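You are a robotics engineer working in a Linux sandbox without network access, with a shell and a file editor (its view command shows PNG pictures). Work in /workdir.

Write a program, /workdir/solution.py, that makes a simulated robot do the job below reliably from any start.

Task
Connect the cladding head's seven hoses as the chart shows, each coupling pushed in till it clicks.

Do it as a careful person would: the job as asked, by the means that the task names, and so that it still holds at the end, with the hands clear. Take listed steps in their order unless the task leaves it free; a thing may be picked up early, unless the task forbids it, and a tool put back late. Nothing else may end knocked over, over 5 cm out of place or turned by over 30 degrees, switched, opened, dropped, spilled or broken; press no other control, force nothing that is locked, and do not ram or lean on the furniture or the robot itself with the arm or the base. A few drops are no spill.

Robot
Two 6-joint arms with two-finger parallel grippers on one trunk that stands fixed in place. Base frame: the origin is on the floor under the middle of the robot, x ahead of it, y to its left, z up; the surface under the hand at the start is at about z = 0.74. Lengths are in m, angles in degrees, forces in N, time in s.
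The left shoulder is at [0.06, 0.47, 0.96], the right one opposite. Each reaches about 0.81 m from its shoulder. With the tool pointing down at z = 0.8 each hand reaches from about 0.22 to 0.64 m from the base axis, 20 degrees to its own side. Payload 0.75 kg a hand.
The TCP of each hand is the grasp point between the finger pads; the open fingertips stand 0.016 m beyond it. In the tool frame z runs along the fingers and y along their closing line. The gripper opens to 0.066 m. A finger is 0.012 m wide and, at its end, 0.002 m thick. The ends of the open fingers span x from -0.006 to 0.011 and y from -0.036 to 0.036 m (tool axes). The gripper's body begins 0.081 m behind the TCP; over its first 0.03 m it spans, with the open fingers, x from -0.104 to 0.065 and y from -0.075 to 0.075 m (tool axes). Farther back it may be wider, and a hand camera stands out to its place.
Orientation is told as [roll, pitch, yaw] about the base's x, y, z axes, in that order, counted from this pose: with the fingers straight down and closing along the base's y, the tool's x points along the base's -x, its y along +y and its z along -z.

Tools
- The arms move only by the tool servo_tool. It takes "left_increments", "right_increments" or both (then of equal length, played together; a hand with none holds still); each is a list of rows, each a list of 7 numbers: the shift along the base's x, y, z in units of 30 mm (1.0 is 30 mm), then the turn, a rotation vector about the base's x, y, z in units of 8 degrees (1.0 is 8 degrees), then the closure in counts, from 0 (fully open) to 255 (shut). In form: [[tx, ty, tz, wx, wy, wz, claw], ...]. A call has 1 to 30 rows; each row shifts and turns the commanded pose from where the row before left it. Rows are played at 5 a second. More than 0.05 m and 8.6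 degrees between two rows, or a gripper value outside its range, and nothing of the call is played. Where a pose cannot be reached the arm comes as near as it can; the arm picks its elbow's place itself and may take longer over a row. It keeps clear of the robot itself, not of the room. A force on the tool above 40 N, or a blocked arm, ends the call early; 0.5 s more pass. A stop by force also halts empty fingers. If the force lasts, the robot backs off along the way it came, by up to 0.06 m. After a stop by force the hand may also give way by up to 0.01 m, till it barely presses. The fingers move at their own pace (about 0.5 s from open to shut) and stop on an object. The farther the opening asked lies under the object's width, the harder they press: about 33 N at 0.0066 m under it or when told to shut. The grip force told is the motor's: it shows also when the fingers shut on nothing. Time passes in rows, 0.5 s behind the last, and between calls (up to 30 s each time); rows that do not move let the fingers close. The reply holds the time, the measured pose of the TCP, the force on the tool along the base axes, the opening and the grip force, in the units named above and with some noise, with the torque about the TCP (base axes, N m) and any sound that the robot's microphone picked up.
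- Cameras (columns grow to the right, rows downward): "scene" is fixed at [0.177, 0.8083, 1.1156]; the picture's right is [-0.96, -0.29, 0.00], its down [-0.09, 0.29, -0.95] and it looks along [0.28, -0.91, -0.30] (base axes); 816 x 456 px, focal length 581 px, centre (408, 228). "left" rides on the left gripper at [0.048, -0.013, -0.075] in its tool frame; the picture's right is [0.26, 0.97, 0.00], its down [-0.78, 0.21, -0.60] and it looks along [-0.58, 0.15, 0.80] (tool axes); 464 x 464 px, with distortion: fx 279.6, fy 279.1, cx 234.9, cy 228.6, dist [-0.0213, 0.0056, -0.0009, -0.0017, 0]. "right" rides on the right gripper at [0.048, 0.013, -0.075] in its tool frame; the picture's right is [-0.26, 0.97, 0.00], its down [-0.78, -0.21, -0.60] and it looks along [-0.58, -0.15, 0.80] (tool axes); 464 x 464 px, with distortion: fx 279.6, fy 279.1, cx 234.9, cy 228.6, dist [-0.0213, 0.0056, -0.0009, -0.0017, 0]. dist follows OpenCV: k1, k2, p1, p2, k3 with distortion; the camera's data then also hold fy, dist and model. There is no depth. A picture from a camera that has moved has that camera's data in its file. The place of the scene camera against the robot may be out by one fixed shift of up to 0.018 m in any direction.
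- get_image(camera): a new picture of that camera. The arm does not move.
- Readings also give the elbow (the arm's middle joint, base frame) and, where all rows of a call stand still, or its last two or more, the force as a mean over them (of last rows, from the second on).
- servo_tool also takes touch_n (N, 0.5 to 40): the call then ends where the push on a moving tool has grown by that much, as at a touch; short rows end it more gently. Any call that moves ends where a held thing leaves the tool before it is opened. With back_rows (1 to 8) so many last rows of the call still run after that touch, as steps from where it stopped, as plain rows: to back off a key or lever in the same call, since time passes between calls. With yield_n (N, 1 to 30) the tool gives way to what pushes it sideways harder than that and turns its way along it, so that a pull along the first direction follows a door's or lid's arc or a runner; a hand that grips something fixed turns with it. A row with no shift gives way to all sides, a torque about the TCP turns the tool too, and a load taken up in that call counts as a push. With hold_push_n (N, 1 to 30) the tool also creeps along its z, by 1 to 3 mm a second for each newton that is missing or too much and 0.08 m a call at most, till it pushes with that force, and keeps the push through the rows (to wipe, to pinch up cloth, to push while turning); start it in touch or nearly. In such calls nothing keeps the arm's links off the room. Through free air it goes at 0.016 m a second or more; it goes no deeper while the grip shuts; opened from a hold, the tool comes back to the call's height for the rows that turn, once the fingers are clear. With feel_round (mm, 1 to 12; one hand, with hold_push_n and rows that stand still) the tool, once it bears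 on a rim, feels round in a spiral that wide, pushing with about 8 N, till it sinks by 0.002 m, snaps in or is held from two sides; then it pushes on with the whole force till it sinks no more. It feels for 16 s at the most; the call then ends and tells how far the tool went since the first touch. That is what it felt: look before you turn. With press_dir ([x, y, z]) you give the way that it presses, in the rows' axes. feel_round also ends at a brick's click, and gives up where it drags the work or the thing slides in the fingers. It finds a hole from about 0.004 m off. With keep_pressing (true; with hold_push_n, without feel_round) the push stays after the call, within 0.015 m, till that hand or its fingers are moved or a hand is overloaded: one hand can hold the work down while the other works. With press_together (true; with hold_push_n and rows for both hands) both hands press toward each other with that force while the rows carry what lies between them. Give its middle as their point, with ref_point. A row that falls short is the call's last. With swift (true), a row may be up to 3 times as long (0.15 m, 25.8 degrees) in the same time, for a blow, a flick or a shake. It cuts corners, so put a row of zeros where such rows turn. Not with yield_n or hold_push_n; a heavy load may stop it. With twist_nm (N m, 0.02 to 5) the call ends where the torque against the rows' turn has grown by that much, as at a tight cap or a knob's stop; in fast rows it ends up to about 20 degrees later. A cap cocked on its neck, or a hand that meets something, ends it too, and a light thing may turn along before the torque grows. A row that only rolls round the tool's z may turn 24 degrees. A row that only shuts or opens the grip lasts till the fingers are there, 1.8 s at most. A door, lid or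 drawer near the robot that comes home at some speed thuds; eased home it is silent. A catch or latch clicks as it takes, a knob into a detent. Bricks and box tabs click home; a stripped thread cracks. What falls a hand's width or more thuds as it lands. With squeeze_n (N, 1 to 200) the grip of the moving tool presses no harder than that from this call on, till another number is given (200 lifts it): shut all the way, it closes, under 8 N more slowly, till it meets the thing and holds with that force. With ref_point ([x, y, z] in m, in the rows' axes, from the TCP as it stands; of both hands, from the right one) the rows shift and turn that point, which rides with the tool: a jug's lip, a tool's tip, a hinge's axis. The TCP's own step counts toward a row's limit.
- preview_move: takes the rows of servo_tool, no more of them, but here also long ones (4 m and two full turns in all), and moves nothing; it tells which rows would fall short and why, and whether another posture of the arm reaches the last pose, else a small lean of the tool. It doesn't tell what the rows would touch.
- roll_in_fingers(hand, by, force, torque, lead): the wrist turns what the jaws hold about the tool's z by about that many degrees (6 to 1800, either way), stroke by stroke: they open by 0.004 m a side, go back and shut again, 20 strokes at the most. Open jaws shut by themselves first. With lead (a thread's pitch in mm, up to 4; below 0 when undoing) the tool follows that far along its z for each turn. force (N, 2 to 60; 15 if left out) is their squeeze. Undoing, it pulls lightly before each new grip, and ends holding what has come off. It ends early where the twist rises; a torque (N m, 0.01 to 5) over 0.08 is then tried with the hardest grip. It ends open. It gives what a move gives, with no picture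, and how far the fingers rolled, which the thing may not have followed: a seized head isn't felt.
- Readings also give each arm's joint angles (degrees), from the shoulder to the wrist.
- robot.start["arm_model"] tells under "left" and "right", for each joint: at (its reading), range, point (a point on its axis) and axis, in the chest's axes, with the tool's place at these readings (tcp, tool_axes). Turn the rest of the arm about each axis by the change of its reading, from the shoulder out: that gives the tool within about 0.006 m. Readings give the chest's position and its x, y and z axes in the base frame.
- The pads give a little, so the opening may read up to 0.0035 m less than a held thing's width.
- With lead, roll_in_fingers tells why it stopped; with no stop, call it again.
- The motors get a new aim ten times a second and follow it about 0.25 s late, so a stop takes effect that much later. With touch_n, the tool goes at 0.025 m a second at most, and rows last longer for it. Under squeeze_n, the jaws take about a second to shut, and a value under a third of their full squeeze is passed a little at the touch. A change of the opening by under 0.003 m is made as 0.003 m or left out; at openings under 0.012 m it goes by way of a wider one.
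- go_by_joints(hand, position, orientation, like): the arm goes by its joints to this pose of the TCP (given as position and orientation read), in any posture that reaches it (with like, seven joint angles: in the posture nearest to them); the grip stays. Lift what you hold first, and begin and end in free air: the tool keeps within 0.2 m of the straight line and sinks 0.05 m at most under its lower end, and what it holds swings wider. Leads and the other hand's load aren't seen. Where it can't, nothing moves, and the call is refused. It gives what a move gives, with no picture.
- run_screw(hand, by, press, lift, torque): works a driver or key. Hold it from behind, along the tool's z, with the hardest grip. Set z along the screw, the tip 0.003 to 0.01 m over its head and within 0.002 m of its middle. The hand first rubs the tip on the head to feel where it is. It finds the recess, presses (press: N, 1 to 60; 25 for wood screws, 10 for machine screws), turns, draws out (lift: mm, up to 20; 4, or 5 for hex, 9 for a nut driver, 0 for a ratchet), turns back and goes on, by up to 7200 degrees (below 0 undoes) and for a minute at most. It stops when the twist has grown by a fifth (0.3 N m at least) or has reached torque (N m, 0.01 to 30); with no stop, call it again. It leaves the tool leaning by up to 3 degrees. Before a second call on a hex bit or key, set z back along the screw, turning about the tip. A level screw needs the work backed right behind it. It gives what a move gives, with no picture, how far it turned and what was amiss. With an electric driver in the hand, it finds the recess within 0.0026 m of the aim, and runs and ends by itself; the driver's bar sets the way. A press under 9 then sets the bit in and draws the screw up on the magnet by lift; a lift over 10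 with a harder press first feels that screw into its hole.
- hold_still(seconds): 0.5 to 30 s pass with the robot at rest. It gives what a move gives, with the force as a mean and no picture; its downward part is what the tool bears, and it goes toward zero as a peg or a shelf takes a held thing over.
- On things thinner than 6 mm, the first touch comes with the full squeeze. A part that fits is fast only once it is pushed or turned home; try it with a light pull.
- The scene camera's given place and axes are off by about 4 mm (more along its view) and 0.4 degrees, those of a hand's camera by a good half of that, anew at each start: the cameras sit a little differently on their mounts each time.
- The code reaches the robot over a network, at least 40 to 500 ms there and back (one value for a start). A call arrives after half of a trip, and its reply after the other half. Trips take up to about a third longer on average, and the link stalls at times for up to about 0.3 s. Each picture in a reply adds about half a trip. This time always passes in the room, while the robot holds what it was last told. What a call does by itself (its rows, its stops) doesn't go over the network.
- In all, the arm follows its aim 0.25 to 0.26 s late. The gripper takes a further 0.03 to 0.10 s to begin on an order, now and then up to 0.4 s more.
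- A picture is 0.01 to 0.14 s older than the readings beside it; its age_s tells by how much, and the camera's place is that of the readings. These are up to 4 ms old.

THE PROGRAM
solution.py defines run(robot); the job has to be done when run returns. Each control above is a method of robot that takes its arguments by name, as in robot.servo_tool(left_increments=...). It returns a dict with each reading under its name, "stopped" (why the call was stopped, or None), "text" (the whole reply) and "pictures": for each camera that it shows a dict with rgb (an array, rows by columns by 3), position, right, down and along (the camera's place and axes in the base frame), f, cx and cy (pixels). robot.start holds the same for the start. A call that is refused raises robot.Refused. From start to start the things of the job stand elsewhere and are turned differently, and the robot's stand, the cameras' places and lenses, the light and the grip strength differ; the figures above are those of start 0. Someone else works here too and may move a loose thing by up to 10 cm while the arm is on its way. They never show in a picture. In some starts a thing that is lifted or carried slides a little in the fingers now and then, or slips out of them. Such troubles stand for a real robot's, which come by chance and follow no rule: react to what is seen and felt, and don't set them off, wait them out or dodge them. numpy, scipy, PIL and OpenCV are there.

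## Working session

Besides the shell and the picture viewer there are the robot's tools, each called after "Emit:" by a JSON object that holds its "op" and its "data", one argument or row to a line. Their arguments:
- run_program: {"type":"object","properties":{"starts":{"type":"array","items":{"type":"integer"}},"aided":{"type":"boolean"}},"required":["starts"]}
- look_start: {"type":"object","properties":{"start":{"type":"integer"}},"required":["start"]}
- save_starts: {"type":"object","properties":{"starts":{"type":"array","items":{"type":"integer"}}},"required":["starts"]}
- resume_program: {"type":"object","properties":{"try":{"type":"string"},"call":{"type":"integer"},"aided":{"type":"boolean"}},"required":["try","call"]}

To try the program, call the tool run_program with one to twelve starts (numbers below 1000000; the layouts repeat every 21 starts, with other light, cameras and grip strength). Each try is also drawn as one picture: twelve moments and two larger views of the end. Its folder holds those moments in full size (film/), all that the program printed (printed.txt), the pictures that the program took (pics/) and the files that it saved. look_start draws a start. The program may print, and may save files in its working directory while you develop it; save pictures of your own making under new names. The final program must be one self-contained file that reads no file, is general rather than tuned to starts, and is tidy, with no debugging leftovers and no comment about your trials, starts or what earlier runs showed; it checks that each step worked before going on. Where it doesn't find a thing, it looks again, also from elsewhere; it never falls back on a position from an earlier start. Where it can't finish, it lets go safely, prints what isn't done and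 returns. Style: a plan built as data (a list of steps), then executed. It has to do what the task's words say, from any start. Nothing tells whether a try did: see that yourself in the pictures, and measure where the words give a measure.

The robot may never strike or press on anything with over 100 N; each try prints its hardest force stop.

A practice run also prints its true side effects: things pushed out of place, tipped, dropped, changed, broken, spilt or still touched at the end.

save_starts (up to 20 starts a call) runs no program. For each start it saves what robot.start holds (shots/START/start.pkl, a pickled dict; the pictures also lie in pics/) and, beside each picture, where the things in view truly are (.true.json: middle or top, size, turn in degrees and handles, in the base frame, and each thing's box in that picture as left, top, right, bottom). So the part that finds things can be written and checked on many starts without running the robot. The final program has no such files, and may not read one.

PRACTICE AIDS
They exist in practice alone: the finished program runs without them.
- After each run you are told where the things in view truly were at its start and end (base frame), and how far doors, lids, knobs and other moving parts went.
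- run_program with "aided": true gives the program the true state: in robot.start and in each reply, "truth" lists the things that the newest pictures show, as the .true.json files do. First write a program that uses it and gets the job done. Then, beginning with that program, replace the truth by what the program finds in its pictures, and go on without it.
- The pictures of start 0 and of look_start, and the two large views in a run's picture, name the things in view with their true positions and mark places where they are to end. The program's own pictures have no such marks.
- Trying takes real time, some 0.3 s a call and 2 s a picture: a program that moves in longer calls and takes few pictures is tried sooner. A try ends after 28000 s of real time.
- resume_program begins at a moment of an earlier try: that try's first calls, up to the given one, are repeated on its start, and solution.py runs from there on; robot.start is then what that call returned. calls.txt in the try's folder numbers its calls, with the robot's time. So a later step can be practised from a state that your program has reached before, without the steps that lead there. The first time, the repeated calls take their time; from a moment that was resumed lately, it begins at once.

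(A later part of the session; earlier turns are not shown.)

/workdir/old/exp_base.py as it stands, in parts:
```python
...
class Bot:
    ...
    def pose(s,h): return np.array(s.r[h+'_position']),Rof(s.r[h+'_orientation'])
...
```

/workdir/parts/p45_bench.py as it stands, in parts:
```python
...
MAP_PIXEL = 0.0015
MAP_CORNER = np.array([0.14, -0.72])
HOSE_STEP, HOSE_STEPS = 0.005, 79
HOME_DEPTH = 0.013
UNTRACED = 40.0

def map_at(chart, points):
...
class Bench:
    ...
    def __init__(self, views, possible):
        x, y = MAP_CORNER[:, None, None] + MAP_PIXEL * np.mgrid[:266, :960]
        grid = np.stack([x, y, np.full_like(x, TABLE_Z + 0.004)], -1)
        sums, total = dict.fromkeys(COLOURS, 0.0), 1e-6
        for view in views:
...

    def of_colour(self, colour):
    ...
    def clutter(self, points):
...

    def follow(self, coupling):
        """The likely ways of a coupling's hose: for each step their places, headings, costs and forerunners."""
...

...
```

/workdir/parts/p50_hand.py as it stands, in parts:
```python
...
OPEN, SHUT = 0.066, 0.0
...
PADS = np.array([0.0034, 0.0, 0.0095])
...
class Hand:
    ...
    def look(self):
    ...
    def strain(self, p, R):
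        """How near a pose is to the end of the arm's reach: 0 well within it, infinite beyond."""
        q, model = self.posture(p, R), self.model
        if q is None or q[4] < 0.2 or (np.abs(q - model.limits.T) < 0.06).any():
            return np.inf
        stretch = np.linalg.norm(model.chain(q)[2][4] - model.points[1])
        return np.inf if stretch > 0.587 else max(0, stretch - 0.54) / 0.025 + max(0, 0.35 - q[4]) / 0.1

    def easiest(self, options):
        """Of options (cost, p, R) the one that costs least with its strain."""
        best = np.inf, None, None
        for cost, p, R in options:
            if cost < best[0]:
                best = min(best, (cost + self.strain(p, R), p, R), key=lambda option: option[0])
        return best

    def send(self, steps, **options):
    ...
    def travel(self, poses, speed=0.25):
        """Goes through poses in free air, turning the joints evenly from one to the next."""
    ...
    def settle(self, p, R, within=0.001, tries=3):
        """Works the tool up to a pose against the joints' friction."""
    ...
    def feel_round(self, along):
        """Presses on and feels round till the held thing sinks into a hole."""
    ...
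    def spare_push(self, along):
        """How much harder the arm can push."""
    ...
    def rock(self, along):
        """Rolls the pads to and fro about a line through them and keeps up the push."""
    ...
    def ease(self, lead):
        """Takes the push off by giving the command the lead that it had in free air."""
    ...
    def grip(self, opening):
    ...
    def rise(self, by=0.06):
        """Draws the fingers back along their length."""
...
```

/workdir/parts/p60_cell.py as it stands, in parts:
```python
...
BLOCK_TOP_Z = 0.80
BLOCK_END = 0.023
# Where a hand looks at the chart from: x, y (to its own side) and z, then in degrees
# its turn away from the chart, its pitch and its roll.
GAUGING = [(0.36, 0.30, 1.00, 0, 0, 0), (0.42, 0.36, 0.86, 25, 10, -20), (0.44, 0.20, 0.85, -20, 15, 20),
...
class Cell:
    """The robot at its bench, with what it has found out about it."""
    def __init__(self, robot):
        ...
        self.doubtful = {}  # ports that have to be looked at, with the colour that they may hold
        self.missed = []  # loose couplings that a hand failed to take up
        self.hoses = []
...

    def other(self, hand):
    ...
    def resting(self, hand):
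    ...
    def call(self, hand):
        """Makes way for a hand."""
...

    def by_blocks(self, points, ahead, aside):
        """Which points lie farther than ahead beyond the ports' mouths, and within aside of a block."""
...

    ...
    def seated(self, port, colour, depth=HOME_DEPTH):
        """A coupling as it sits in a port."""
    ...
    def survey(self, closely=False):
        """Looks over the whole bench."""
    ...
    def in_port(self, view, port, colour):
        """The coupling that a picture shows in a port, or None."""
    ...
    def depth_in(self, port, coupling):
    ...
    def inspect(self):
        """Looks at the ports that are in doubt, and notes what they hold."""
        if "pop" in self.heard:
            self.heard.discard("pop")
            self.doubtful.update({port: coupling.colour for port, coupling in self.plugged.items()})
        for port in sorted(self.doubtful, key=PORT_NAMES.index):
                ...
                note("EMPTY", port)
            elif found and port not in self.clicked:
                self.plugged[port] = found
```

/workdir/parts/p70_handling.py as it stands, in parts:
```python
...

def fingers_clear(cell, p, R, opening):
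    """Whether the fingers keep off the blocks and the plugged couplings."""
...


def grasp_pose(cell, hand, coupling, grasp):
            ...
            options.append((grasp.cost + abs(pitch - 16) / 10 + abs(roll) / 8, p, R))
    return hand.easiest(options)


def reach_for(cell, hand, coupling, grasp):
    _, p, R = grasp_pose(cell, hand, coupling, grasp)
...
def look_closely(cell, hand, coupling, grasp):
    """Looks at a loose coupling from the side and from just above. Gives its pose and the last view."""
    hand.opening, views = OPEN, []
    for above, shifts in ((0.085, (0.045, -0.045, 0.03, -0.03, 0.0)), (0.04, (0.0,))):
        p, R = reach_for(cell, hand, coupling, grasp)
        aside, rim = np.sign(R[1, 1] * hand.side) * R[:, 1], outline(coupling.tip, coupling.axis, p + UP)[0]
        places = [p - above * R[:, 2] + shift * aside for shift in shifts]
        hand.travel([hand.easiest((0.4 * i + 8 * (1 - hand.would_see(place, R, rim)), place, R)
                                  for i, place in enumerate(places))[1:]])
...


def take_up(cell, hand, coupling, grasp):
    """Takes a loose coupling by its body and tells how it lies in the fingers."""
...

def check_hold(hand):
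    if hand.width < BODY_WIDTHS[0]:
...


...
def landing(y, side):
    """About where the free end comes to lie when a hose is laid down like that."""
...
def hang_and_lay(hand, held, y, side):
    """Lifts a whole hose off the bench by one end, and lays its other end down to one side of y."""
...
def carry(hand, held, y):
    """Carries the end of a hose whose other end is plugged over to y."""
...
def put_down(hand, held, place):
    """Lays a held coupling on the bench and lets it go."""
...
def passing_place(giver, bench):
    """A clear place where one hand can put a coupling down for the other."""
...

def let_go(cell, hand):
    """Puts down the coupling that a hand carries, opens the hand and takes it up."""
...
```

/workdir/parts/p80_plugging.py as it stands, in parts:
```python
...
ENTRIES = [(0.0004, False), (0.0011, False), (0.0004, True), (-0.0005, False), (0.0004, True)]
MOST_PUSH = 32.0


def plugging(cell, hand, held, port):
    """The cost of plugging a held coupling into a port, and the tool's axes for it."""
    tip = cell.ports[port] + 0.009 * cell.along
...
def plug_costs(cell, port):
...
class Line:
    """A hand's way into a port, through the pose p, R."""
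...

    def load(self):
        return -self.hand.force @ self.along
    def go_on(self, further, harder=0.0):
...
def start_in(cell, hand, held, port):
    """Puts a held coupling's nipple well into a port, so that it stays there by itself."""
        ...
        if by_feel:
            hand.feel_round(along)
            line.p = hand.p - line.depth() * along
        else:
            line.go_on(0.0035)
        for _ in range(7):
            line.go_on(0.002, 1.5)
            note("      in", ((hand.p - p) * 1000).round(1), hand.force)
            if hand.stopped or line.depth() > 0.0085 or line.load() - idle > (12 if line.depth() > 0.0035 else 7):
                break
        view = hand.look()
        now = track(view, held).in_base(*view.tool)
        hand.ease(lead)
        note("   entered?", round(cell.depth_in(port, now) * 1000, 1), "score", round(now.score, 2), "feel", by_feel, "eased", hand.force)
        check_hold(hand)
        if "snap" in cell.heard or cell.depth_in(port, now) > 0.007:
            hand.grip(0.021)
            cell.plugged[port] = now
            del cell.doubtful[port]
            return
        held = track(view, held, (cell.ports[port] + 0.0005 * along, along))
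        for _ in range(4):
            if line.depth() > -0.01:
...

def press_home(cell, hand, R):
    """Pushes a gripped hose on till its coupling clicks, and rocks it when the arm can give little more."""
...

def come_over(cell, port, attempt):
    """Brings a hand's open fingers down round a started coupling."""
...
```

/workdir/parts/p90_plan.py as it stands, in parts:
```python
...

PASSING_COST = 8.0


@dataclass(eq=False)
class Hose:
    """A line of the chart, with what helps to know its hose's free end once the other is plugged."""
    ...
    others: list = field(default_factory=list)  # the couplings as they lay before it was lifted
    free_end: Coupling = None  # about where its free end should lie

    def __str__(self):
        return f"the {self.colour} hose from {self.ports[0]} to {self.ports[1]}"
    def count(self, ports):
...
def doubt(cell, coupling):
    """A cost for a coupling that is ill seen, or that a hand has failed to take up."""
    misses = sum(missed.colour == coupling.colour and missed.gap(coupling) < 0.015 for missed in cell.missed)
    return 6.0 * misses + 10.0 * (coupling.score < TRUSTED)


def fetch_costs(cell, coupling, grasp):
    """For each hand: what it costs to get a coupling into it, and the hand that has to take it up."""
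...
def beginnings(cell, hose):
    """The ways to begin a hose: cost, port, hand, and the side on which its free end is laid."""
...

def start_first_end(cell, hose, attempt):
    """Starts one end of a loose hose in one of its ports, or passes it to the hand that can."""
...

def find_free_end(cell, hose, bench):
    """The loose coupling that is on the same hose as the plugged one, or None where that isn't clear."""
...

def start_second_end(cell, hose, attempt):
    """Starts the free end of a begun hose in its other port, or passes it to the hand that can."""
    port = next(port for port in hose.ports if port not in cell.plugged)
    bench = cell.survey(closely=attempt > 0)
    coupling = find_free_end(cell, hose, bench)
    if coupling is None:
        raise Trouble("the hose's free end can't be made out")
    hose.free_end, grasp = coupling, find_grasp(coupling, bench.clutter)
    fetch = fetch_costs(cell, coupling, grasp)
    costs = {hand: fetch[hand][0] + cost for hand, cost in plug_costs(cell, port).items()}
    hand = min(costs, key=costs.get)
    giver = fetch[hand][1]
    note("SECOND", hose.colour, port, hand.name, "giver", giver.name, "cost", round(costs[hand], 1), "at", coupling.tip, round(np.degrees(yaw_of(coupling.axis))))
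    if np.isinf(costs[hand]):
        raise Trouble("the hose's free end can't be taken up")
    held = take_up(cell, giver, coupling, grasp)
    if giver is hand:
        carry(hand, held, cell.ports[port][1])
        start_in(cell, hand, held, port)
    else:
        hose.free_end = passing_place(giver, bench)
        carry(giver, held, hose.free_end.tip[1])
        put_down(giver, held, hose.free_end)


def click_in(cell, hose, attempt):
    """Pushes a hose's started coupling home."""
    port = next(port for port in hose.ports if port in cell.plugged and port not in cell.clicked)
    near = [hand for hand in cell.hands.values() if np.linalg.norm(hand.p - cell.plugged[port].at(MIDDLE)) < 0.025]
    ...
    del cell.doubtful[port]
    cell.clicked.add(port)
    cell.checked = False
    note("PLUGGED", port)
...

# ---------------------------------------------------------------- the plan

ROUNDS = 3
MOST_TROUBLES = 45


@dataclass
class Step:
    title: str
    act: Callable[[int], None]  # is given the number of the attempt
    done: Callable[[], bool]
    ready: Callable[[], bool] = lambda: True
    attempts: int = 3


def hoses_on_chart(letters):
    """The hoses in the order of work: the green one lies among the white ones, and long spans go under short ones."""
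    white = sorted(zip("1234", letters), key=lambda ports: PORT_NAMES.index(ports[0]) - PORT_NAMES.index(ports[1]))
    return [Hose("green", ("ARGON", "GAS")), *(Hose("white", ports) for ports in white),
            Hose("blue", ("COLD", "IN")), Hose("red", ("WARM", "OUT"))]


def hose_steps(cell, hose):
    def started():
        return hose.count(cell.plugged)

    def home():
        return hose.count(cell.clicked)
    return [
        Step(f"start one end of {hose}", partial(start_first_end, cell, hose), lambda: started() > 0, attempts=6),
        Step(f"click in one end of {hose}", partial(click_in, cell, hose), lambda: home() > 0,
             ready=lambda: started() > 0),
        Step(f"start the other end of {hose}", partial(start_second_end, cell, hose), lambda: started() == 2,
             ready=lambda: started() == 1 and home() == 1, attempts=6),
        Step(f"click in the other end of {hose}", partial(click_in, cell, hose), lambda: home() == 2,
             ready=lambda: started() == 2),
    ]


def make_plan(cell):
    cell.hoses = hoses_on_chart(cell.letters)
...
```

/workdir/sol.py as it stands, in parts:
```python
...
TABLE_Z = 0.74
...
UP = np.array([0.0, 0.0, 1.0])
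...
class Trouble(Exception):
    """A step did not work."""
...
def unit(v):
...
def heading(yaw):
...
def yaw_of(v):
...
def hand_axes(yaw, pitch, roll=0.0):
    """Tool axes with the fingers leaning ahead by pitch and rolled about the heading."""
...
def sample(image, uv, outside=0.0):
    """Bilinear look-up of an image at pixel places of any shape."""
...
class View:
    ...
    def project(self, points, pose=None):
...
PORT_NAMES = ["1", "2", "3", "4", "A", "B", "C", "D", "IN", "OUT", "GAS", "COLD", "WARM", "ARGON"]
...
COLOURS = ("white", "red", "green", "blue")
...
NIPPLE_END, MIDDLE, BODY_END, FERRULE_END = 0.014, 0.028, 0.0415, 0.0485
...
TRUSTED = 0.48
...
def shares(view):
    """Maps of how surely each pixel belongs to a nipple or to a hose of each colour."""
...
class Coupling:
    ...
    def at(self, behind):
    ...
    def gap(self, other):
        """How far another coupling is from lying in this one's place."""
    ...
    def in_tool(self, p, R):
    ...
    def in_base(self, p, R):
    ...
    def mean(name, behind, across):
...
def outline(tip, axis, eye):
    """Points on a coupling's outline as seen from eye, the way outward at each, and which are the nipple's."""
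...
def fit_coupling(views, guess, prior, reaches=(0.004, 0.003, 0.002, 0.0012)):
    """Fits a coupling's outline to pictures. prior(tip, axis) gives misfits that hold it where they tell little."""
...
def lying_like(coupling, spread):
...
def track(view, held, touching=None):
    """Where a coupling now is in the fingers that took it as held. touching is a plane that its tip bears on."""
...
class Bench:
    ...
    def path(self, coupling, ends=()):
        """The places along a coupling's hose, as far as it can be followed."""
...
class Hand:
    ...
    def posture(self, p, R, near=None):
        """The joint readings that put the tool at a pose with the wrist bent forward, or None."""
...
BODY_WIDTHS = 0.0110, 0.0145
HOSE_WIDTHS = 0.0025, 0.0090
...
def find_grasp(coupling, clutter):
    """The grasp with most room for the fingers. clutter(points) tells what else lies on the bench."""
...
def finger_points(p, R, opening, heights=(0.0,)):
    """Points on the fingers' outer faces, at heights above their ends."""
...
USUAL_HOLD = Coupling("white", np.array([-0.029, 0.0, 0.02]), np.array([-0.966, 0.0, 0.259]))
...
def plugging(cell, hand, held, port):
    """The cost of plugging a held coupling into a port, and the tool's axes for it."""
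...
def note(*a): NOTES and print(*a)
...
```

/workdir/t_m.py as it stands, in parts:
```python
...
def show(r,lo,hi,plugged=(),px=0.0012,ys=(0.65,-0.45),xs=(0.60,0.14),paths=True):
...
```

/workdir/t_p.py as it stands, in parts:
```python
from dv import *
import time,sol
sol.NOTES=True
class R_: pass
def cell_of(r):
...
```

View /workdir/tmp/a.png

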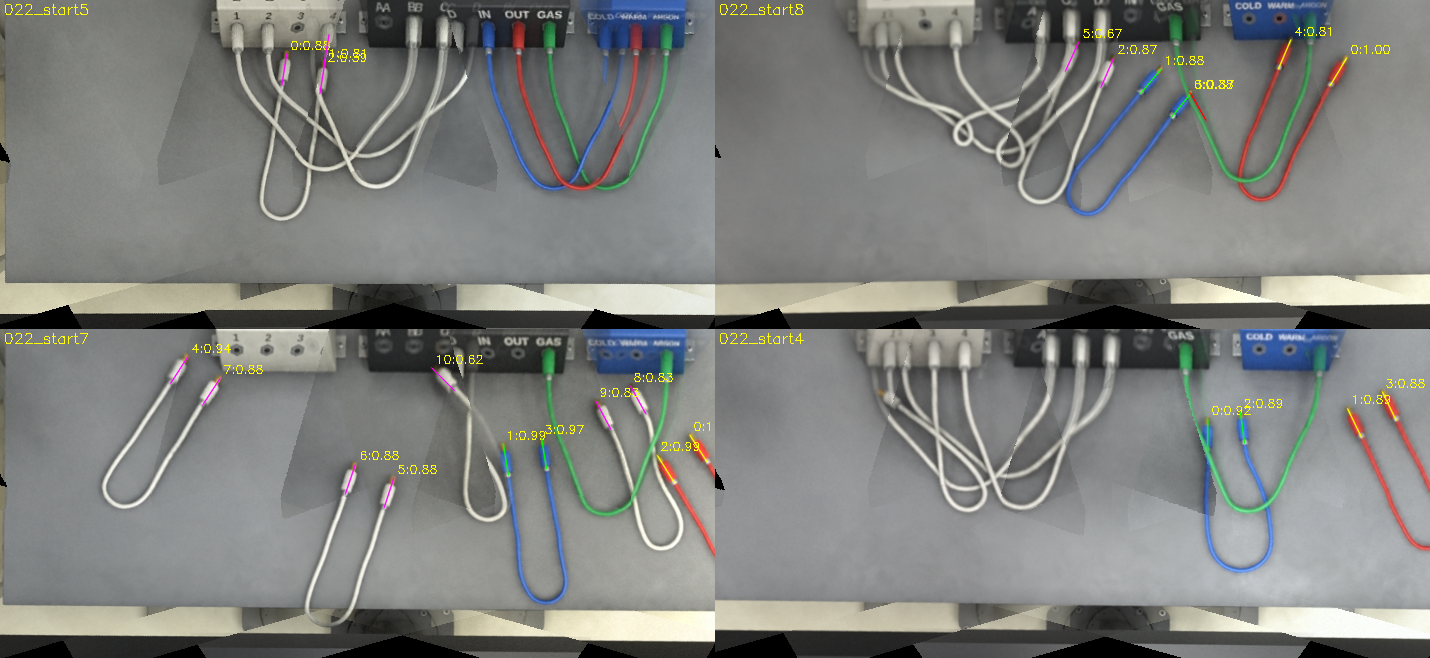

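```bash
cd /workdir && grep -h "in port" runs/022_start*/notes.txt | awk '{print $6,$7,$8}' | sort -s -k1,1 | awk '{a[$1]=a[$1]" "$2"("$3")"} END{for(k in a) print k, a[k]}' | sort; grep -h -B3 -A3 '"pop\|pop' runs/0[01]*/notes.txt | cut -c1-200 | head -40
```

```text
1  14.8(0.55) 14.0(0.48) 11.4(0.38) 14.3(0.58) 14.8(0.54) 13.6(0.54) 13.8(0.49) 12.1(0.42) 11.3(0.44) 14.0(0.56) 14.6(0.47) 14.4(0.58)
2  14.8(0.56) 14.1(0.57) 14.3(0.59) 13.6(0.61) 14.3(0.54) 13.7(0.57) 14.1(0.48) 14.9(0.59) 12.1(0.49) 14.0(0.6) 14.1(0.54) 13.3(0.58)
3  11.9(0.47) 14.9(0.54) 11.4(0.44) 13.7(0.6) 11.6(0.47) 14.0(0.59) 14.3(0.49) 14.3(0.59) 14.7(0.58)
4  14.7(0.54) 11.7(0.43) 11.2(0.41) 14.0(0.54) 14.6(0.53) 14.1(0.55) 14.4(0.47) 14.5(0.12) 13.0(0.27) 12.8(0.07) 14.6(0.12) 11.8(0.36) 13.7(0.1) 14.2(0.56) 15.0(0.55) 11.7(0.47)
A  11.5(0.41) 16.4(0.55) 10.7(0.06) 11.7(0.39) 13.8(0.5) 16.2(0.56) 15.7(0.5) 16.2(0.59) 14.3(0.6)
ARGON  15.6(0.51) 13.7(0.51) 14.7(0.55) 15.6(0.61) 14.0(0.54) 14.2(0.61) 14.4(0.6) 11.1(0.46) 11.3(0.51) 15.3(0.53) 15.2(0.54) 14.6(0.6) 11.7(0.52)
B  12.0(0.35) 14.1(0.48) 13.6(0.55) 14.7(0.53) 14.8(0.5) 15.3(0.5) 15.4(0.55) 14.8(0.52) 16.7(0.56) 13.2(0.56) 16.2(0.55) 14.9(0.56)
C  14.5(0.44) 12.8(0.46) 13.4(0.61) 15.4(0.56) 15.2(0.53) 15.6(0.53) 13.9(0.5) 14.4(0.6) 14.2(0.61) 16.4(0.41) 16.5(0.52) 12.2(0.41)
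COLD  14.5(0.49) 13.6(0.47) 14.3(0.49) 14.9(0.54) 11.6(0.45) 10.7(0.16) 13.9(0.42) 14.0(0.43) 14.4(0.49) 13.9(0.5) 3.9(0.16) 13.5(0.41) 11.8(0.5) 11.1(0.44) 14.5(0.48)
D  12.8(0.61) 15.0(0.47) 13.1(0.61) 15.5(0.5) 11.4(0.44) 12.9(0.56) 14.0(0.45) 16.1(0.56) 14.4(0.56) 15.8(0.56) 13.5(0.58) 14.0(0.46) 12.4(0.39)
GAS  14.5(0.55) 4.0(0.0) 13.6(0.54) 14.5(0.53) 13.3(0.4) 13.9(0.5) 14.0(0.45) 14.3(0.54) 14.2(0.53) 14.7(0.53) 14.0(0.56) 14.1(0.53) 13.8(0.55) 14.3(0.52)
IN  13.5(0.56) 14.1(0.51) 12.8(0.59) 13.3(0.49) 14.1(0.37) 14.4(0.48) 14.4(0.48) 14.3(0.55) 14.4(0.56) 13.9(0.53) 12.7(0.58) 14.6(0.5) 15.0(0.4)
OUT  14.1(0.61) 13.3(0.61) 14.0(0.61) 13.6(0.55) 14.3(0.5) 12.0(0.52) 13.7(0.61) 14.5(0.61) 14.7(0.6) 14.1(0.62) 14.1(0.6) 12.9(0.55) 13.8(0.59)
WARM  14.9(0.62) 13.2(0.67) 14.7(0.69) 14.8(0.65) 14.7(0.65) 13.0(0.62) 13.8(0.64) 14.8(0.67) 15.3(0.57) 14.2(0.68) 14.6(0.66) 13.8(0.62) 14.9(0.67)
[127 127s 159r] pull [3.8 2.5 1.5] F [15.6 -2.8 -0.1] w 0.0045 lag [-16.  -10.2  -3.6] [-0.2 -0.5  0.4]
[128 128s 160r] pull [3.2 2.  1.5] F [15.  -1.3 -1.1] w 0.0045 lag [-18.4 -12.1  -5.1] [-0.2 -0.5  0.3]
[129 129s 162r] pull [0.8 1.3 1.4] F [12.9  0.2 -0.3] w 0.0045 lag [-19.1 -13.5  -6.5] [0.4 0.  0.2]
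[130 130s 163r]    >> None ['heard: pop']
[130 130s 163r] pull [-18.4 -13.5  -4.9] F [ 1.3 -1.1 -0.2] w 0.0045 lag [-3.1  0.1 -1.9] [ 0.3  1.8 -1.8]
[132 130s 165r] {'name': 'white hose coupling', 'centre': [0.506, 0.255, 0.77], 'size': [0.014, 0.014, 0.042], 'yaw': -91.0, 'tilt': 90, 'foot_top_z': [0.763, 0.778]}
--
[185 157s 203r] pull [ 9.9 -0.4  0.7] F [18.5 -1.5 -1. ] w 0.0046 lag [-20.   -4.9 -13.5] [-0.1 -0.1  0.2]
[186 158s 204r] pull [ 9.6 -0.2  0.6] F [20.3 -1.9 -1. ] w 0.0046 lag [-22.8  -5.7 -15.8] [-0.1 -0.1  0.1]
[187 159s 205r] pull [ 7.9 -0.5 -0.4] F [20.6  0.  -1.1] w 0.0046 lag [-24.2  -6.1 -17. ] [-0.1  0.1 -0.3]
[188 160s 206r]    >> None ['heard: pop']
[188 160s 206r] pull [-14.7 -10.2 -10.1] F [-0.9 -0.1 -0.2] w 0.0046 lag [-4.6  2.7 -8.6] [ 0.8  3.3 -1.5]
```

```bash
cd /workdir && cat > tmp/t8.py <<'E'
import sys; sys.path.insert(0,'/workdir')
from t_m import *
c=cell_of('022_start5')
for port in PORT_NAMES:
    s=port+' '
    for h in c.hands.values():
        cost,R=plugging(c,h,USUAL_HOLD,port)
        if R is not None:
            p=c.ports[port]+0.009*c.along-R@USUAL_HOLD.tip
            s+=f' {h.name} cost {cost:.1f} j5 {h.posture(p,R)[4]:.2f}'
    print(s)
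print(c.row)
c,V,B,im,k=show('022_start5',980,1023,px=0.002,ys=(0.9,-0.9),xs=(0.8,0.1)); cv2.imwrite('tmp/a.png',im)
E
python3 tmp/t8.py; cat tmp/t6.py
```

```text
1  left cost 0.0 j5 0.71
2  left cost 0.0 j5 0.78
3  left cost 0.0 j5 0.86
4  left cost 0.1 j5 0.95
A  left cost 2.3 j5 0.63 right cost 3.0 j5 0.57
B  left cost 3.4 j5 0.62 right cost 2.0 j5 0.69
C  right cost 1.1 j5 0.89
D  right cost 0.2 j5 0.95
IN  right cost 0.0 j5 0.85
OUT  right cost 0.0 j5 0.77
GAS  right cost 0.0 j5 0.71
COLD  right cost 0.0 j5 0.58
WARM  right cost 0.0 j5 0.54
ARGON  right cost 0.0 j5 0.51
[ 0.536   0.2174 -0.0022]
import sys,re; sys.path.insert(0,'/workdir')
from t_trk import *
out=[]
for s in (1,4,5,6,9,10):
    r=f'022_start{s}'
    for l in open(rundir(r)+'/notes.txt'):
        m=re.match(r'\[(\d+) .*line (\w+) 0.028 moved \[([^\]]*)\] (\S+) score (\S+)',l)
        if m:
            n=int(m[1]); v=views(r,n,n)[0]; h=held_at(r,n); t=track(v,h)
            out.append((round(t.nipple,2),round(t.score,2),s,n,m[2],((t.tip-h.tip)*1000).round(1),round(np.degrees(np.arcsin(t.axis[2])-np.arcsin(h.axis[2])),1),'was',m[3],m[4],(v,h,t)))
out.sort(key=lambda o:o[0]); print(np.percentile([o[0] for o in out],[0,5,10,25,50,75]),len(out))
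sel=[o for i,o in enumerate(out) if i<5 or np.linalg.norm(o[5])>4]
for o in sel: print(*o[:-1])
ims=[label(pic(o[-1][0],o[-1][1].in_base(*o[-1][0].tool),o[-1][2].in_base(*o[-1][0].tool),size=200,half=75),f'{o[2]}:{o[3]} {o[0]}') for o in sel[:18]]
ims+=[ims[0]*0]*(-len(ims)%6)
cv2.imwrite('tmp/a.png',np.vstack([np.hstack(ims[i:i+6]) for i in range(0,len(ims),6)]))
```

View /workdir/tmp/a.png

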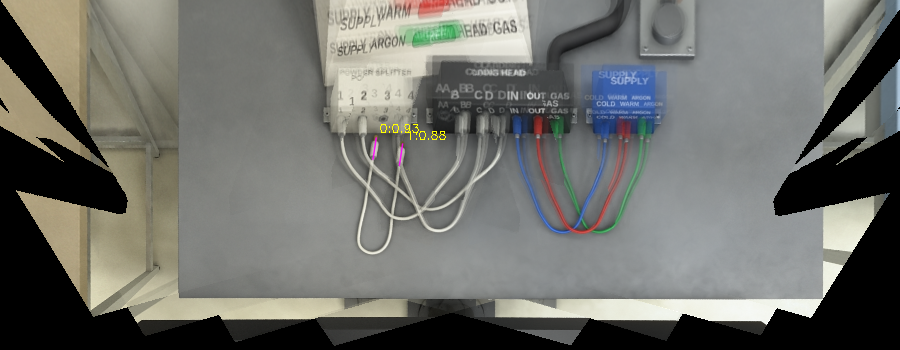

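```bash
cd /workdir && cp -r parts old/parts_022 && cat > tmp/edit1.py <<'E'
import re
def sub(f,a,b):
    s=open('parts/'+f).read(); assert s.count(a)==1,(f,a,s.count(a)); open('parts/'+f,'w').write(s.replace(a,b))

# --- bench: places to grip a hose
sub('p45_bench.py','''    def follow(self, coupling):''','''    def stretches(self, colour):
        """Places on the hoses of a colour, with the hose's heading at each."""
        chart = self.maps[colour]
        xx, yy, xy = (ndimage.gaussian_filter(chart, 3.0, order=order) for order in ((2, 0), (0, 2), (1, 1)))
        yaws = 0.5 * np.arctan2(2 * xy, xx - yy)
        cells = np.argwhere(chart > 0.6)
        places = np.c_[MAP_CORNER + MAP_PIXEL * cells, np.full(len(cells), HOSE_Z)]
        ways = np.array([heading(yaw) for yaw in yaws[tuple(cells.T)]]).reshape(-1, 3)

        def beside(ahead, aside):
            return map_at(chart, places + ahead * ways + aside * np.cross(UP, ways))
        middle = ((np.abs(beside(0, 0.003) - beside(0, -0.003)) < 0.25)
                  & (np.minimum(beside(0.008, 0), beside(-0.008, 0)) > 0.4))
        return places[middle], ways[middle]

    def follow(self, coupling):''')
sub('p45_bench.py','''HOSE_STEP, HOSE_STEPS = 0.005, 79
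''','''HOSE_STEP, HOSE_STEPS = 0.005, 79
HOSE_Z = 0.744
''')
sub('p45_bench.py','np.full_like(x, TABLE_Z + 0.004)','np.full_like(x, HOSE_Z)')

# --- hand: strain with a straight wrist, approach
sub('p50_hand.py','''        if q is None or q[4] < 0.2 or (np.abs(q - model.limits.T) < 0.06).any():''','''        if q is None or q[4] < 0.25 or (np.abs(q - model.limits.T) < 0.06).any():''')
sub('p50_hand.py','max(0, 0.35 - q[4]) / 0.1','max(0, 0.45 - q[4]) / 0.1')
sub('p50_hand.py','''    def easiest(self, options):
        """Of options (cost, p, R) the one that costs least with its strain."""
        best = np.inf, None, None
        for cost, p, R in options:
            if cost < best[0]:
                best = min(best, (cost + self.strain(p, R), p, R), key=lambda option: option[0])
        return best
''','''    def easiest(self, options, backs=(0.0,)):
        """Of options (cost, p, R) the one that costs least with its strain, there or backs behind it."""
        best = np.inf, None, None
        for cost, p, R in options:
            if cost < best[0]:
                cost += max(self.strain(p - back * R[:, 2], R) for back in backs)
                best = min(best, (cost, p, R), key=lambda option: option[0])
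        return best
''')

# --- handling
sub('p70_handling.py','''    return hand.easiest(options)


def reach_for''','''    return hand.easiest(sorted(options, key=lambda option: option[0]), APPROACH)


def reach_for''')
sub('p70_handling.py','''def fingers_clear(''','''APPROACH = 0.0, 0.04


def fingers_clear(''')
sub('p70_handling.py','''    for above, shifts in ((0.085, (0.045, -0.045, 0.03, -0.03, 0.0)), (0.04, (0.0,))):
        p, R = reach_for(cell, hand, coupling, grasp)
        aside, rim = np.sign(R[1, 1] * hand.side) * R[:, 1], outline(coupling.tip, coupling.axis, p + UP)[0]
        places = [p - above * R[:, 2] + shift * aside for shift in shifts]
''','''    for heights, shifts in (((0.085, 0.06), (0.045, -0.045, 0.03, -0.03, 0.0)), ((0.04,), (0.0,))):
        p, R = reach_for(cell, hand, coupling, grasp)
        aside, rim = np.sign(R[1, 1] * hand.side) * R[:, 1], outline(coupling.tip, coupling.axis, p + UP)[0]
        places = [p - above * R[:, 2] + shift * aside for above in heights for shift in shifts]
''')
s=open('parts/p70_handling.py').read()
a=s.index('def take_up('); b=s.index('def check_hold(')
s=s[:a]+'''def go_down(hand, p, R):
    """Brings the open fingers down along their length to a pose."""
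    for above in (0.022, 0.013, 0.005, 0.0):
        hand.step(p - above * R[:, 2], R, rows=2)
        if hand.stopped or (p - hand.p) @ R[:, 2] > above + 0.007:
            raise Trouble("the fingers met something on their way down")
    note("   down", ((hand.p - p) * 1000).round(1), hand.force)


def close_on(hand, coupling):
    """Shuts the fingers on a coupling's body and tells how it lies in them."""
    hand.grip(SHUT)
    if not BODY_WIDTHS[0] < hand.width < BODY_WIDTHS[1]:
        raise Trouble("the fingers missed the coupling's body")
    view = hand.look()
    p, R = view.tool
    axis = unit(coupling.axis - R[:, 1] * (coupling.axis @ R[:, 1]))
    between = Coupling(coupling.colour, coupling.tip - R[:, 1] * ((coupling.tip - p) @ R[:, 1]), axis)
    held = fit_coupling([view], between, lying_like(between, 0.0004)).in_tool(p, R)
    note("   held", hand.width, (held.tip * 1000).round(1), held.axis.round(3), round(held.score, 2), round(held.nipple, 2))
    if held.score < 0.25 and held.nipple < 0.5:
        raise Trouble("the coupling can't be made out in the fingers")
    return held


def take_up(cell, hand, coupling, grasp):
    """Takes a loose coupling by its body and tells how it lies in the fingers."""
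    cell.missed.append(coupling.at(MIDDLE))
    coupling, view = look_closely(cell, cell.call(hand), coupling, grasp)
    grasp = find_grasp(coupling, lambda points: sum(
        sample(shares(view)[colour], view.project(points)) for colour in COLOURS))
    note("take", hand.name, coupling.colour, coupling.tip, round(np.degrees(yaw_of(coupling.axis))), "slope", round(coupling.axis[2], 2), "score", round(coupling.score, 2), "hold", grasp.hold, round(grasp.left, 3), round(grasp.right, 3))
    hand.opening = grasp.left + grasp.right
    go_down(hand, *reach_for(cell, hand, coupling, grasp))
    held = close_on(hand, coupling)
    if held.at((held.tip[0] - PADS[0]) / held.axis[0])[2] > 0.0145:
        raise Trouble("the fingers hold the coupling by their very ends")
    hand.rise()
    check_hold(hand)
    cell.missed.pop()
    return held


'''+s[b:]
a=s.index('def let_go(')
s=s[:a]+'''def hose_grip(cell, bench, colour):
    """The hand and the pose to grip a loose hose, as far from the blocks and from other hoses as can be."""
    places, ways = bench.stretches(colour)
    behind, aside = (cell.middle - places) @ cell.along, np.cross(UP, ways)
    costs = np.where((behind > 0.07) & (behind < 0.315) & cell.on_bench(places), -behind / 0.02, np.inf)
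    for ahead, across in itertools.product((-0.006, 0.006), (-0.016, -0.01, 0.01, 0.016)):
        costs += 2 * bench.clutter(places + ahead * ways + across * aside)
    for hose in cell.hoses:
        if hose.colour == colour and hose.count(cell.plugged) == 2:
            ends = [cell.seated(port, colour).at(FERRULE_END) for port in hose.ports]
            costs[sum(np.linalg.norm(places - end, axis=1) for end in ends) < PLUGGED_REACH] = np.inf
    for missed in cell.missed:
        costs += 5.0 * (np.linalg.norm(places - missed, axis=1) < 0.02)
    options = []
    for hand in cell.hands.values():
        poses = []
        for i, way, pitch in itertools.product(np.argsort(costs)[:120:4], (1, -1), (0, 12, -12)):
            R = hand_axes(yaw_of(way * ways[i]), np.radians(pitch))
            p = places[i] - PADS[0] * R[:, 0]
            p = p + R[:, 2] * (TABLE_Z - finger_points(p, R, HOSE_OPENING)[:, 2].min()) / R[2, 2]
            poses.append((costs[i] + abs(pitch) / 12 + abs(yaw_of(way * ways[i]) + hand.side * 0.8), p, R))
        options.append((*hand.easiest(poses, APPROACH), hand))
    _, p, R, hand = min(options, key=lambda option: option[0])
    if p is None:
        raise Trouble(f"no loose {colour} hose can be taken up")
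    return hand, p, R


def shift_hose(cell, bench, colour):
    """Lifts out a loose hose whose couplings can't be got at, and lays it down where the bench is clear."""
    hand, p, R = hose_grip(cell, bench, colour)
    note("SHIFT", hand.name, p, round(np.degrees(yaw_of(-R[:, 0]))))
    cell.missed.append(p + R @ PADS)
    cell.call(hand).opening = HOSE_OPENING
    hand.travel([(p - APPROACH[1] * R[:, 2], R)])
    go_down(hand, p, R)
    hand.grip(SHUT)
    hand.rise()
    note("   hose", hand.width)
    if not HOSE_WIDTHS[0] < hand.width < HOSE_WIDTHS[1]:
        raise Trouble("the fingers missed the hose")
    strip = np.moveaxis(np.mgrid[0.25:0.52:0.005, -0.06:0.06:0.003, 0:1], 0, -1)
    y = min(hand.side * np.arange(0.14, 0.49, 0.02), key=lambda y: (
        bench.clutter(strip + [0, y, 0]).mean() + 0.01 * abs(y) + (not cell.on_bench(np.array([0.4, y, 0])))))
    across = np.copysign(np.pi / 2, yaw_of(-R[:, 0]))
    way = [hand.easiest((i, np.array(place), hand_axes(across * share, np.radians(pitch), np.radians(roll)))
                        for i, (share, pitch, roll) in enumerate(itertools.product((1, 0.7), (0, 15, -15), (0, 15, -15))))
           for place in ((0.3, p[1], 0.88), (0.34, p[1], 1.06), (0.45, y, 1.06), (0.44, y, 0.98), (0.34, y, 0.9), (0.25, y, 0.775))]
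    note("   to", y, [round(pose[0], 1) for pose in way])
    hand.travel([pose[1:] for pose in way], speed=0.15)
    note("   hose", hand.width)
    hand.grip(HOSE_OPENING)
    hand.rise(0.08)


'''+s[a:]
s=s.replace('''APPROACH = 0.0, 0.04
''','''APPROACH = 0.0, 0.04
HOSE_OPENING = 0.024
# No place on a hose that is plugged at both ends is farther from those two together.
PLUGGED_REACH = 0.37
''')
open('parts/p70_handling.py','w').write(s)

# --- cell
sub('p60_cell.py','''        self.missed = []  # loose couplings that a hand failed to take up''','''        self.missed = []  # the places where a hand failed to take something up''')
sub('p60_cell.py','''    def by_blocks(self''','''    @property
    def middle(self):
        return (self.ports[PORT_NAMES[0]] + self.ports[PORT_NAMES[-1]]) / 2

    def on_bench(self, points):
        """Which points lie well within the bench's ends."""
        return np.abs((points - self.middle) @ np.cross(UP, self.along)) < BENCH_HALF

    def by_blocks(self''')
sub('p60_cell.py','''BLOCK_END = 0.023
''','''BLOCK_END = 0.023
BENCH_HALF = 0.52
''')
sub('p60_cell.py','''        if "pop" in self.heard:
            self.heard.discard("pop")
            self.doubtful''','''        popped = "pop" in self.heard
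        if popped:
            self.heard.discard("pop")
            self.doubtful''')
sub('p60_cell.py','''            elif found and port not in self.clicked:
                self.plugged[port] = found
''','''            elif found and (port not in self.clicked or popped and self.depth_in(port, found) < 0.01):
                self.plugged[port] = found
                self.clicked.discard(port)
''')

# --- plugging
s=open('parts/p80_plugging.py').read()
s=s.replace('''    def load(self):''','''    def astray(self):
        return np.linalg.norm(self.hand.p - self.p - self.depth() * self.along)

    def load(self):''')
s=s.replace('''            hand.feel_round(along)
            line.p = hand.p - line.depth() * along
''','''            hand.feel_round(along)
            if line.astray() < 0.0045:
                line.p = hand.p - line.depth() * along
''')
s=s.replace('''        for _ in range(7):
            line.go_on(0.002, 1.5)
            note("      in", ((hand.p - p) * 1000).round(1), hand.force)
            if hand.stopped or line.depth() > 0.0085 or line.load() - idle > (12 if line.depth() > 0.0035 else 7):
                break
        view = hand.look()
        now = track(view, held).in_base(*view.tool)
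        hand.ease(lead)
        note("   entered?", round(cell.depth_in(port, now) * 1000, 1), "score", round(now.score, 2), "feel", by_feel, "eased", hand.force)
        check_hold(hand)
        if "snap" in cell.heard or cell.depth_in(port, now) > 0.007:
''','''        for _ in range(7):
            if line.astray() > 0.0035:
                break
            line.go_on(0.002, 1.5)
            note("      in", ((hand.p - p) * 1000).round(1), hand.force)
            if hand.stopped or line.depth() > 0.0085 or line.load() - idle > (12 if line.depth() > 0.0035 else 7):
                break
        view = hand.look()
        now = track(view, held).in_base(*view.tool)
        depth = cell.depth_in(port, now)
        entered = (depth > (0.0055 if line.depth() > 0.008 else 0.007)
                   and np.linalg.norm(now.tip - cell.ports[port] - depth * along) < 0.004)
        hand.ease(lead)
        note("   entered?", entered, round(depth * 1000, 1), ((now.tip - cell.ports[port] - depth * along) * 1000).round(1), "score", round(now.score, 2), "feel", by_feel, "eased", hand.force)
        check_hold(hand)
        if entered or "snap" in cell.heard:
''')
a=s.index('def press_home(')
s=s[:a]+'''def strain_till(cell, hand, R, way, sound):
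    """Pushes or pulls along a way till a sound is heard, and rocks when the arm can give little more."""
    line, lead, at_most = Line(hand, hand.p, R, way), hand.lead(), 0

    def over():
        return hand.stopped or sound in cell.heard or hand.width < HOSE_WIDTHS[0] or line.depth() > 0.022

    def spare():
        return min(hand.spare_push(way), MOST_PUSH - line.load())
    for _ in range(16):
        line.go_on(0.0005, np.clip(spare(), 0.0, 6.0 if line.load() < 14 else 3.5))
        note("      push", ((hand.p - line.p) * 1000).round(1), hand.force, "spare", round(hand.spare_push(way), 1), sound * (sound in cell.heard))
        at_most += spare() < 1.5
        if not over() and (spare() < 5 or line.load() > 22):
            hand.rock(way)
            note("      rock", ((hand.p - line.p) * 1000).round(1), hand.force, "spare", round(hand.spare_push(way), 1), sound * (sound in cell.heard))
        if over() or at_most > 3:
            break
    hand.ease(lead)


def straddle(cell, hand, port, behind, R):
    """Brings the open fingers' pads round a plugged coupling or its hose, so far behind its tip."""
    p = cell.ports[port] + (cell.depth_in(port, cell.plugged[port]) - behind) * cell.along - R @ PADS
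    hand.step(p, R, rows=2)
    hand.settle(p, R, tries=2)
    note("   straddle", ((hand.p - p) * 1000).round(1))


def push_home(cell, hand, port):
    """Takes a started coupling by the hose behind its ferrule, and pushes it in till it clicks."""
    R = hand.R
    for _ in range(3):
        straddle(cell, hand, port, PUSHING_HOLD, R)
        hand.grip(SHUT)
        note("   regrip", hand.width, hand.force)
        if HOSE_WIDTHS[0] < hand.width < HOSE_WIDTHS[1]:
            strain_till(cell, hand, R, cell.along, "snap")
        hand.grip(PORT_OPENING)
        if "snap" in cell.heard:
            return
        found = cell.in_port(hand.look(), port, cell.plugged[port].colour)
        if found is None:
            break
        cell.plugged[port] = found
    raise Trouble("the coupling did not click")


def come_over(cell, port, behind, attempt):
    """Brings a hand's open fingers just above a plugged coupling or its hose."""
    costs = plug_costs(cell, port)
    hands = sorted((hand for hand in costs if np.isfinite(costs[hand])), key=costs.get)
    if not hands:
        raise Trouble("the port is out of reach")
    hand = cell.call(hands[attempt % len(hands)])
    R = plugging(cell, hand, USUAL_HOLD, port)[1]
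    p = cell.plugged[port].at(behind) - R @ PADS
    hand.opening = PORT_OPENING
    hand.travel([(p - 0.07 * R[:, 2], R)])
    for above in (0.035, 0.015):
        hand.step(p - above * R[:, 2], R, rows=2)
    return hand


def unplug(cell, port):
    """Draws a coupling out of its port. Gives the hand, and how the coupling lies in its fingers."""
    coupling = cell.plugged[port]
    hand = come_over(cell, port, PULLING_HOLD, 0)
    straddle(cell, hand, port, PULLING_HOLD, hand.R)
    held = close_on(hand, coupling)
    cell.doubtful[port] = coupling.colour
    strain_till(cell, hand, hand.R, -cell.along, "pop")
    if "pop" not in cell.heard:
        hand.grip(PORT_OPENING)
        raise Trouble("the coupling does not come out")
    cell.heard.discard("pop")
    cell.clicked.discard(port)
    del cell.plugged[port]
    hand.step(hand.p - 0.025 * cell.along, hand.R, rows=3)
    check_hold(hand)
    del cell.doubtful[port]
    return hand, held


'''
s=s.replace('hand.grip(0.021)','hand.grip(PORT_OPENING)')
s=s.replace('''MOST_PUSH = 32.0
''','''MOST_PUSH = 32.0
PORT_OPENING = 0.021
# How far behind its tip the pads take a coupling to pull it out, and its hose to push it home.
PULLING_HOLD, PUSHING_HOLD = 0.033, FERRULE_END + 0.007
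''')
open('parts/p80_plugging.py','w').write(s)

# --- plan
s=open('parts/p90_plan.py').read()
s=s.replace('''    free_end: Coupling = None  # about where its free end should lie
''','''    free_end: Coupling = None  # about where its free end should lie
    side: int = 0  # the side of the port on which it was laid
''')
s=s.replace('''    misses = sum(missed.colour == coupling.colour and missed.gap(coupling) < 0.015 for missed in cell.missed)
    return 6.0 * misses + 10.0 * (coupling.score < TRUSTED)
''','''    misses = sum(np.linalg.norm(missed - coupling.at(MIDDLE)) < 0.012 for missed in cell.missed)
    return 6.0 * misses + 10.0 * (coupling.score < TRUSTED)


def urgency(cell, bench, coupling):
    """How much a loose hose would be in the way of plugged ones: it lies close before the white ones' ports."""
    ports = [cell.ports[port] for hose in cell.hoses if hose.colour == "white" for port in hose.ports]
    pair = [other.tip for other in bench.of_colour(coupling.colour) if np.linalg.norm(other.tip - coupling.tip) < 0.07]
    return max(np.interp(np.linalg.norm((tip - port)[:2]), (0.04, 0.08, 0.15, 0.2), (7, 2, 2, 0))
               for tip in pair for port in ports)
''')
a=s.index('def start_first_end('); b=s.index('def find_free_end(')
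s=s[:a]+'''def lay_and_start(cell, hose, hand, held, port, side):
    hose.free_end, hose.side = landing(cell.ports[port][1], side), side
    hang_and_lay(hand, held, cell.ports[port][1], side)
    start_in(cell, hand, held, port)


def start_first_end(cell, hose, attempt):
    """Starts one end of a loose hose in one of its ports, or brings the hose to where a hand can do that."""
    bench, options, ways = cell.survey(closely=attempt > 0), [], beginnings(cell, hose)
    for coupling in bench.of_colour(hose.colour):
        grasp, curl, doubts = find_grasp(coupling, bench.clutter), bench.curl(coupling), doubt(cell, coupling)
        fetch, bonus = fetch_costs(cell, coupling, grasp), urgency(cell, bench, coupling)
        options += [(cost + fetch[hand][0] + doubts - bonus + 2.5 * (curl != side),
                     coupling, grasp, fetch[hand][1], port, hand, side)
                    for cost, port, hand, side in ways if doubts < HOPELESS and np.isfinite(cost + fetch[hand][0])]
    if not options:
        if not attempt:
            raise Trouble(f"no loose {hose.colour} coupling can be taken up")
        shift_hose(cell, bench, hose.colour)
        return
    cost, coupling, grasp, giver, port, hand, side = min(options, key=lambda option: option[0])
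    note("FIRST", hose.colour, port, hand.name, "side", side, "curl", bench.curl(coupling), "giver", giver.name, "cost", round(cost, 1), "at", coupling.tip, "of", len(bench.of_colour(hose.colour)))
    held = take_up(cell, giver, coupling, grasp)
    if giver is hand:
        hose.others = bench.loose
        lay_and_start(cell, hose, hand, held, port, side)
    else:
        place = passing_place(giver, bench)
        hang_and_lay(giver, held, place.tip[1] + giver.side * 0.03, giver.side)
        put_down(giver, held, place)


def begin_again(cell, hose, bench):
    """Unplugs a hose whose free end can't be got at, and lays it down on the port's other side."""
    port = next(port for port in hose.ports if port in cell.plugged)
    note("AGAIN", port, -hose.side)
    hose.others = bench.loose
    lay_and_start(cell, hose, *unplug(cell, port), port, -hose.side)


'''+s[b:]
a=s.index('def start_second_end('); b=s.index('def click_in(')
s=s[:a]+'''def start_second_end(cell, hose, attempt):
    """Starts the free end of a begun hose in its other port, or brings it to where a hand can do that."""
    port = next(port for port in hose.ports if port not in cell.plugged)
    bench = cell.survey(closely=attempt > 0)
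    coupling, costs = find_free_end(cell, hose, bench), {}
    if coupling is not None and doubt(cell, coupling) < HOPELESS:
        hose.free_end, grasp = coupling, find_grasp(coupling, bench.clutter)
        fetch = fetch_costs(cell, coupling, grasp)
        costs = {hand: fetch[hand][0] + cost for hand, cost in plug_costs(cell, port).items()}
    if np.isinf(min(costs.values(), default=np.inf)):
        if not attempt:
            raise Trouble("the hose's free end can't be taken up")
        begin_again(cell, hose, bench)
        return
    hand = min(costs, key=costs.get)
    giver = fetch[hand][1]
    note("SECOND", hose.colour, port, hand.name, "giver", giver.name, "cost", round(costs[hand], 1), "at", coupling.tip, round(np.degrees(yaw_of(coupling.axis))))
    held = take_up(cell, giver, coupling, grasp)
    if giver is hand:
        carry(hand, held, cell.ports[port][1])
        start_in(cell, hand, held, port)
    else:
        hose.free_end = passing_place(giver, bench)
        carry(giver, held, hose.free_end.tip[1])
        put_down(giver, held, hose.free_end)


'''+s[b:]
s=s.replace('come_over(cell, port, attempt)','come_over(cell, port, PUSHING_HOLD, attempt)')
s=s.replace('''    cell.clicked.add(port)
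''','''    cell.plugged[port] = cell.seated(port, hose.colour)
    cell.clicked.add(port)
''')
s=s.replace('''PASSING_COST = 8.0
''','''PASSING_COST = 8.0
HOPELESS = 17.0
''')
a=s.index('# ---------------------------------------------------------------- the plan')
s=s[:a]+'''# ---------------------------------------------------------------- the plan

@dataclass
class Step:
    title: str
    act: Callable[[int], None]  # is given the number of the attempt
    done: Callable[[], bool]
    ready: Callable[[], bool] = lambda: True
    attempts: int = 9
    tried: int = 0
    trouble: str = ""


def hoses_on_chart(letters):
    """The hoses in the order of work: the green one lies among the white ones, and long spans go under short ones."""
    white = sorted(zip("1234", letters), key=lambda ports: PORT_NAMES.index(ports[0]) - PORT_NAMES.index(ports[1]))
    return [Hose("green", ("ARGON", "GAS")), *(Hose("white", ports) for ports in white),
            Hose("blue", ("COLD", "IN")), Hose("red", ("WARM", "OUT"))]


def hose_steps(cell, hose):
    def started():
        return hose.count(cell.plugged)

    def home():
        return hose.count(cell.clicked)

    def none_half_done():
        return all(other.colour != hose.colour or other.count(cell.plugged) != 1 for other in cell.hoses)
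    return [
        Step(f"start one end of {hose}", partial(start_first_end, cell, hose), lambda: started() > 0,
             ready=none_half_done),
        Step(f"click in one end of {hose}", partial(click_in, cell, hose), lambda: home() > 0,
             ready=lambda: started() > 0),
        Step(f"start the other end of {hose}", partial(start_second_end, cell, hose), lambda: started() == 2,
             ready=lambda: started() == 1 and home() == 1),
        Step(f"click in the other end of {hose}", partial(click_in, cell, hose), lambda: home() == 2,
             ready=lambda: started() == 2),
    ]


def make_plan(cell):
    cell.hoses = hoses_on_chart(cell.letters)
    return [*(step for hose in cell.hoses for step in hose_steps(cell, hose)),
            Step("look that every coupling sits in its port", partial(check_ports, cell), lambda: cell.checked),
            Step("take the hands clear", partial(clear_hands, cell),
                 lambda: all(cell.resting(hand) for hand in cell.hands.values()))]


def execute(cell, plan):
    """Keeps taking the first open step of a plan, also one that has come undone. Gives those that stay undone."""
    while step := next((s for s in plan if s.tried < s.attempts and not s.done() and s.ready()), None):
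        step.tried += 1
        try:
            step.act(step.tried - 1)
        except Trouble as trouble:
            step.trouble = str(trouble)
            note("TROUBLE", trouble)
            for hand in cell.hands.values():
                let_go(cell, hand)
        with contextlib.suppress(Trouble):
            cell.inspect()
    return [step for step in plan if not step.done()]


def run(robot):
    cell = Cell(robot)
    undone = execute(cell, [Step("find the ports and read the chart", cell.gauge_arms,
                                 lambda: cell.letters is not None, attempts=3)])
    undone = undone or execute(cell, make_plan(cell))
    for step in undone:
        print("Not done:", step.title, f"({step.trouble})" if step.trouble else "")
    if not undone:
        print("All seven hoses are connected.")
'''
open('parts/p90_plan.py','w').write(s)
E
python3 tmp/edit1.py && python3 build.py && grep -h "held " runs/022_start*/notes.txt | python3 -c "
import sys,re,numpy as np
Z=[]
for l in sys.stdin:
    m=re.search(r'held \S+ \[([^\]]*)\] \[([^\]]*)\] (\S+)',l); t=np.array(m[1].split(),float); a=np.array(m[2].split(),float)
    Z.append((t-a*(t[0]-3.4)/a[0])[2])
print(np.sort(Z).round(1)[-12:],np.median(Z))"
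```

```text
Traceback (most recent call last):
  File "<string>", line 5, in <module>
    m=re.search(r'held \S+ \[([^\]]*)\] \[([^\]]*)\] (\S+)',l); t=np.array(m[1].split(),float); a=np.array(m[2].split(),float)
                                                                           ~^^^
TypeError: 'NoneType' object is not subscriptable
```

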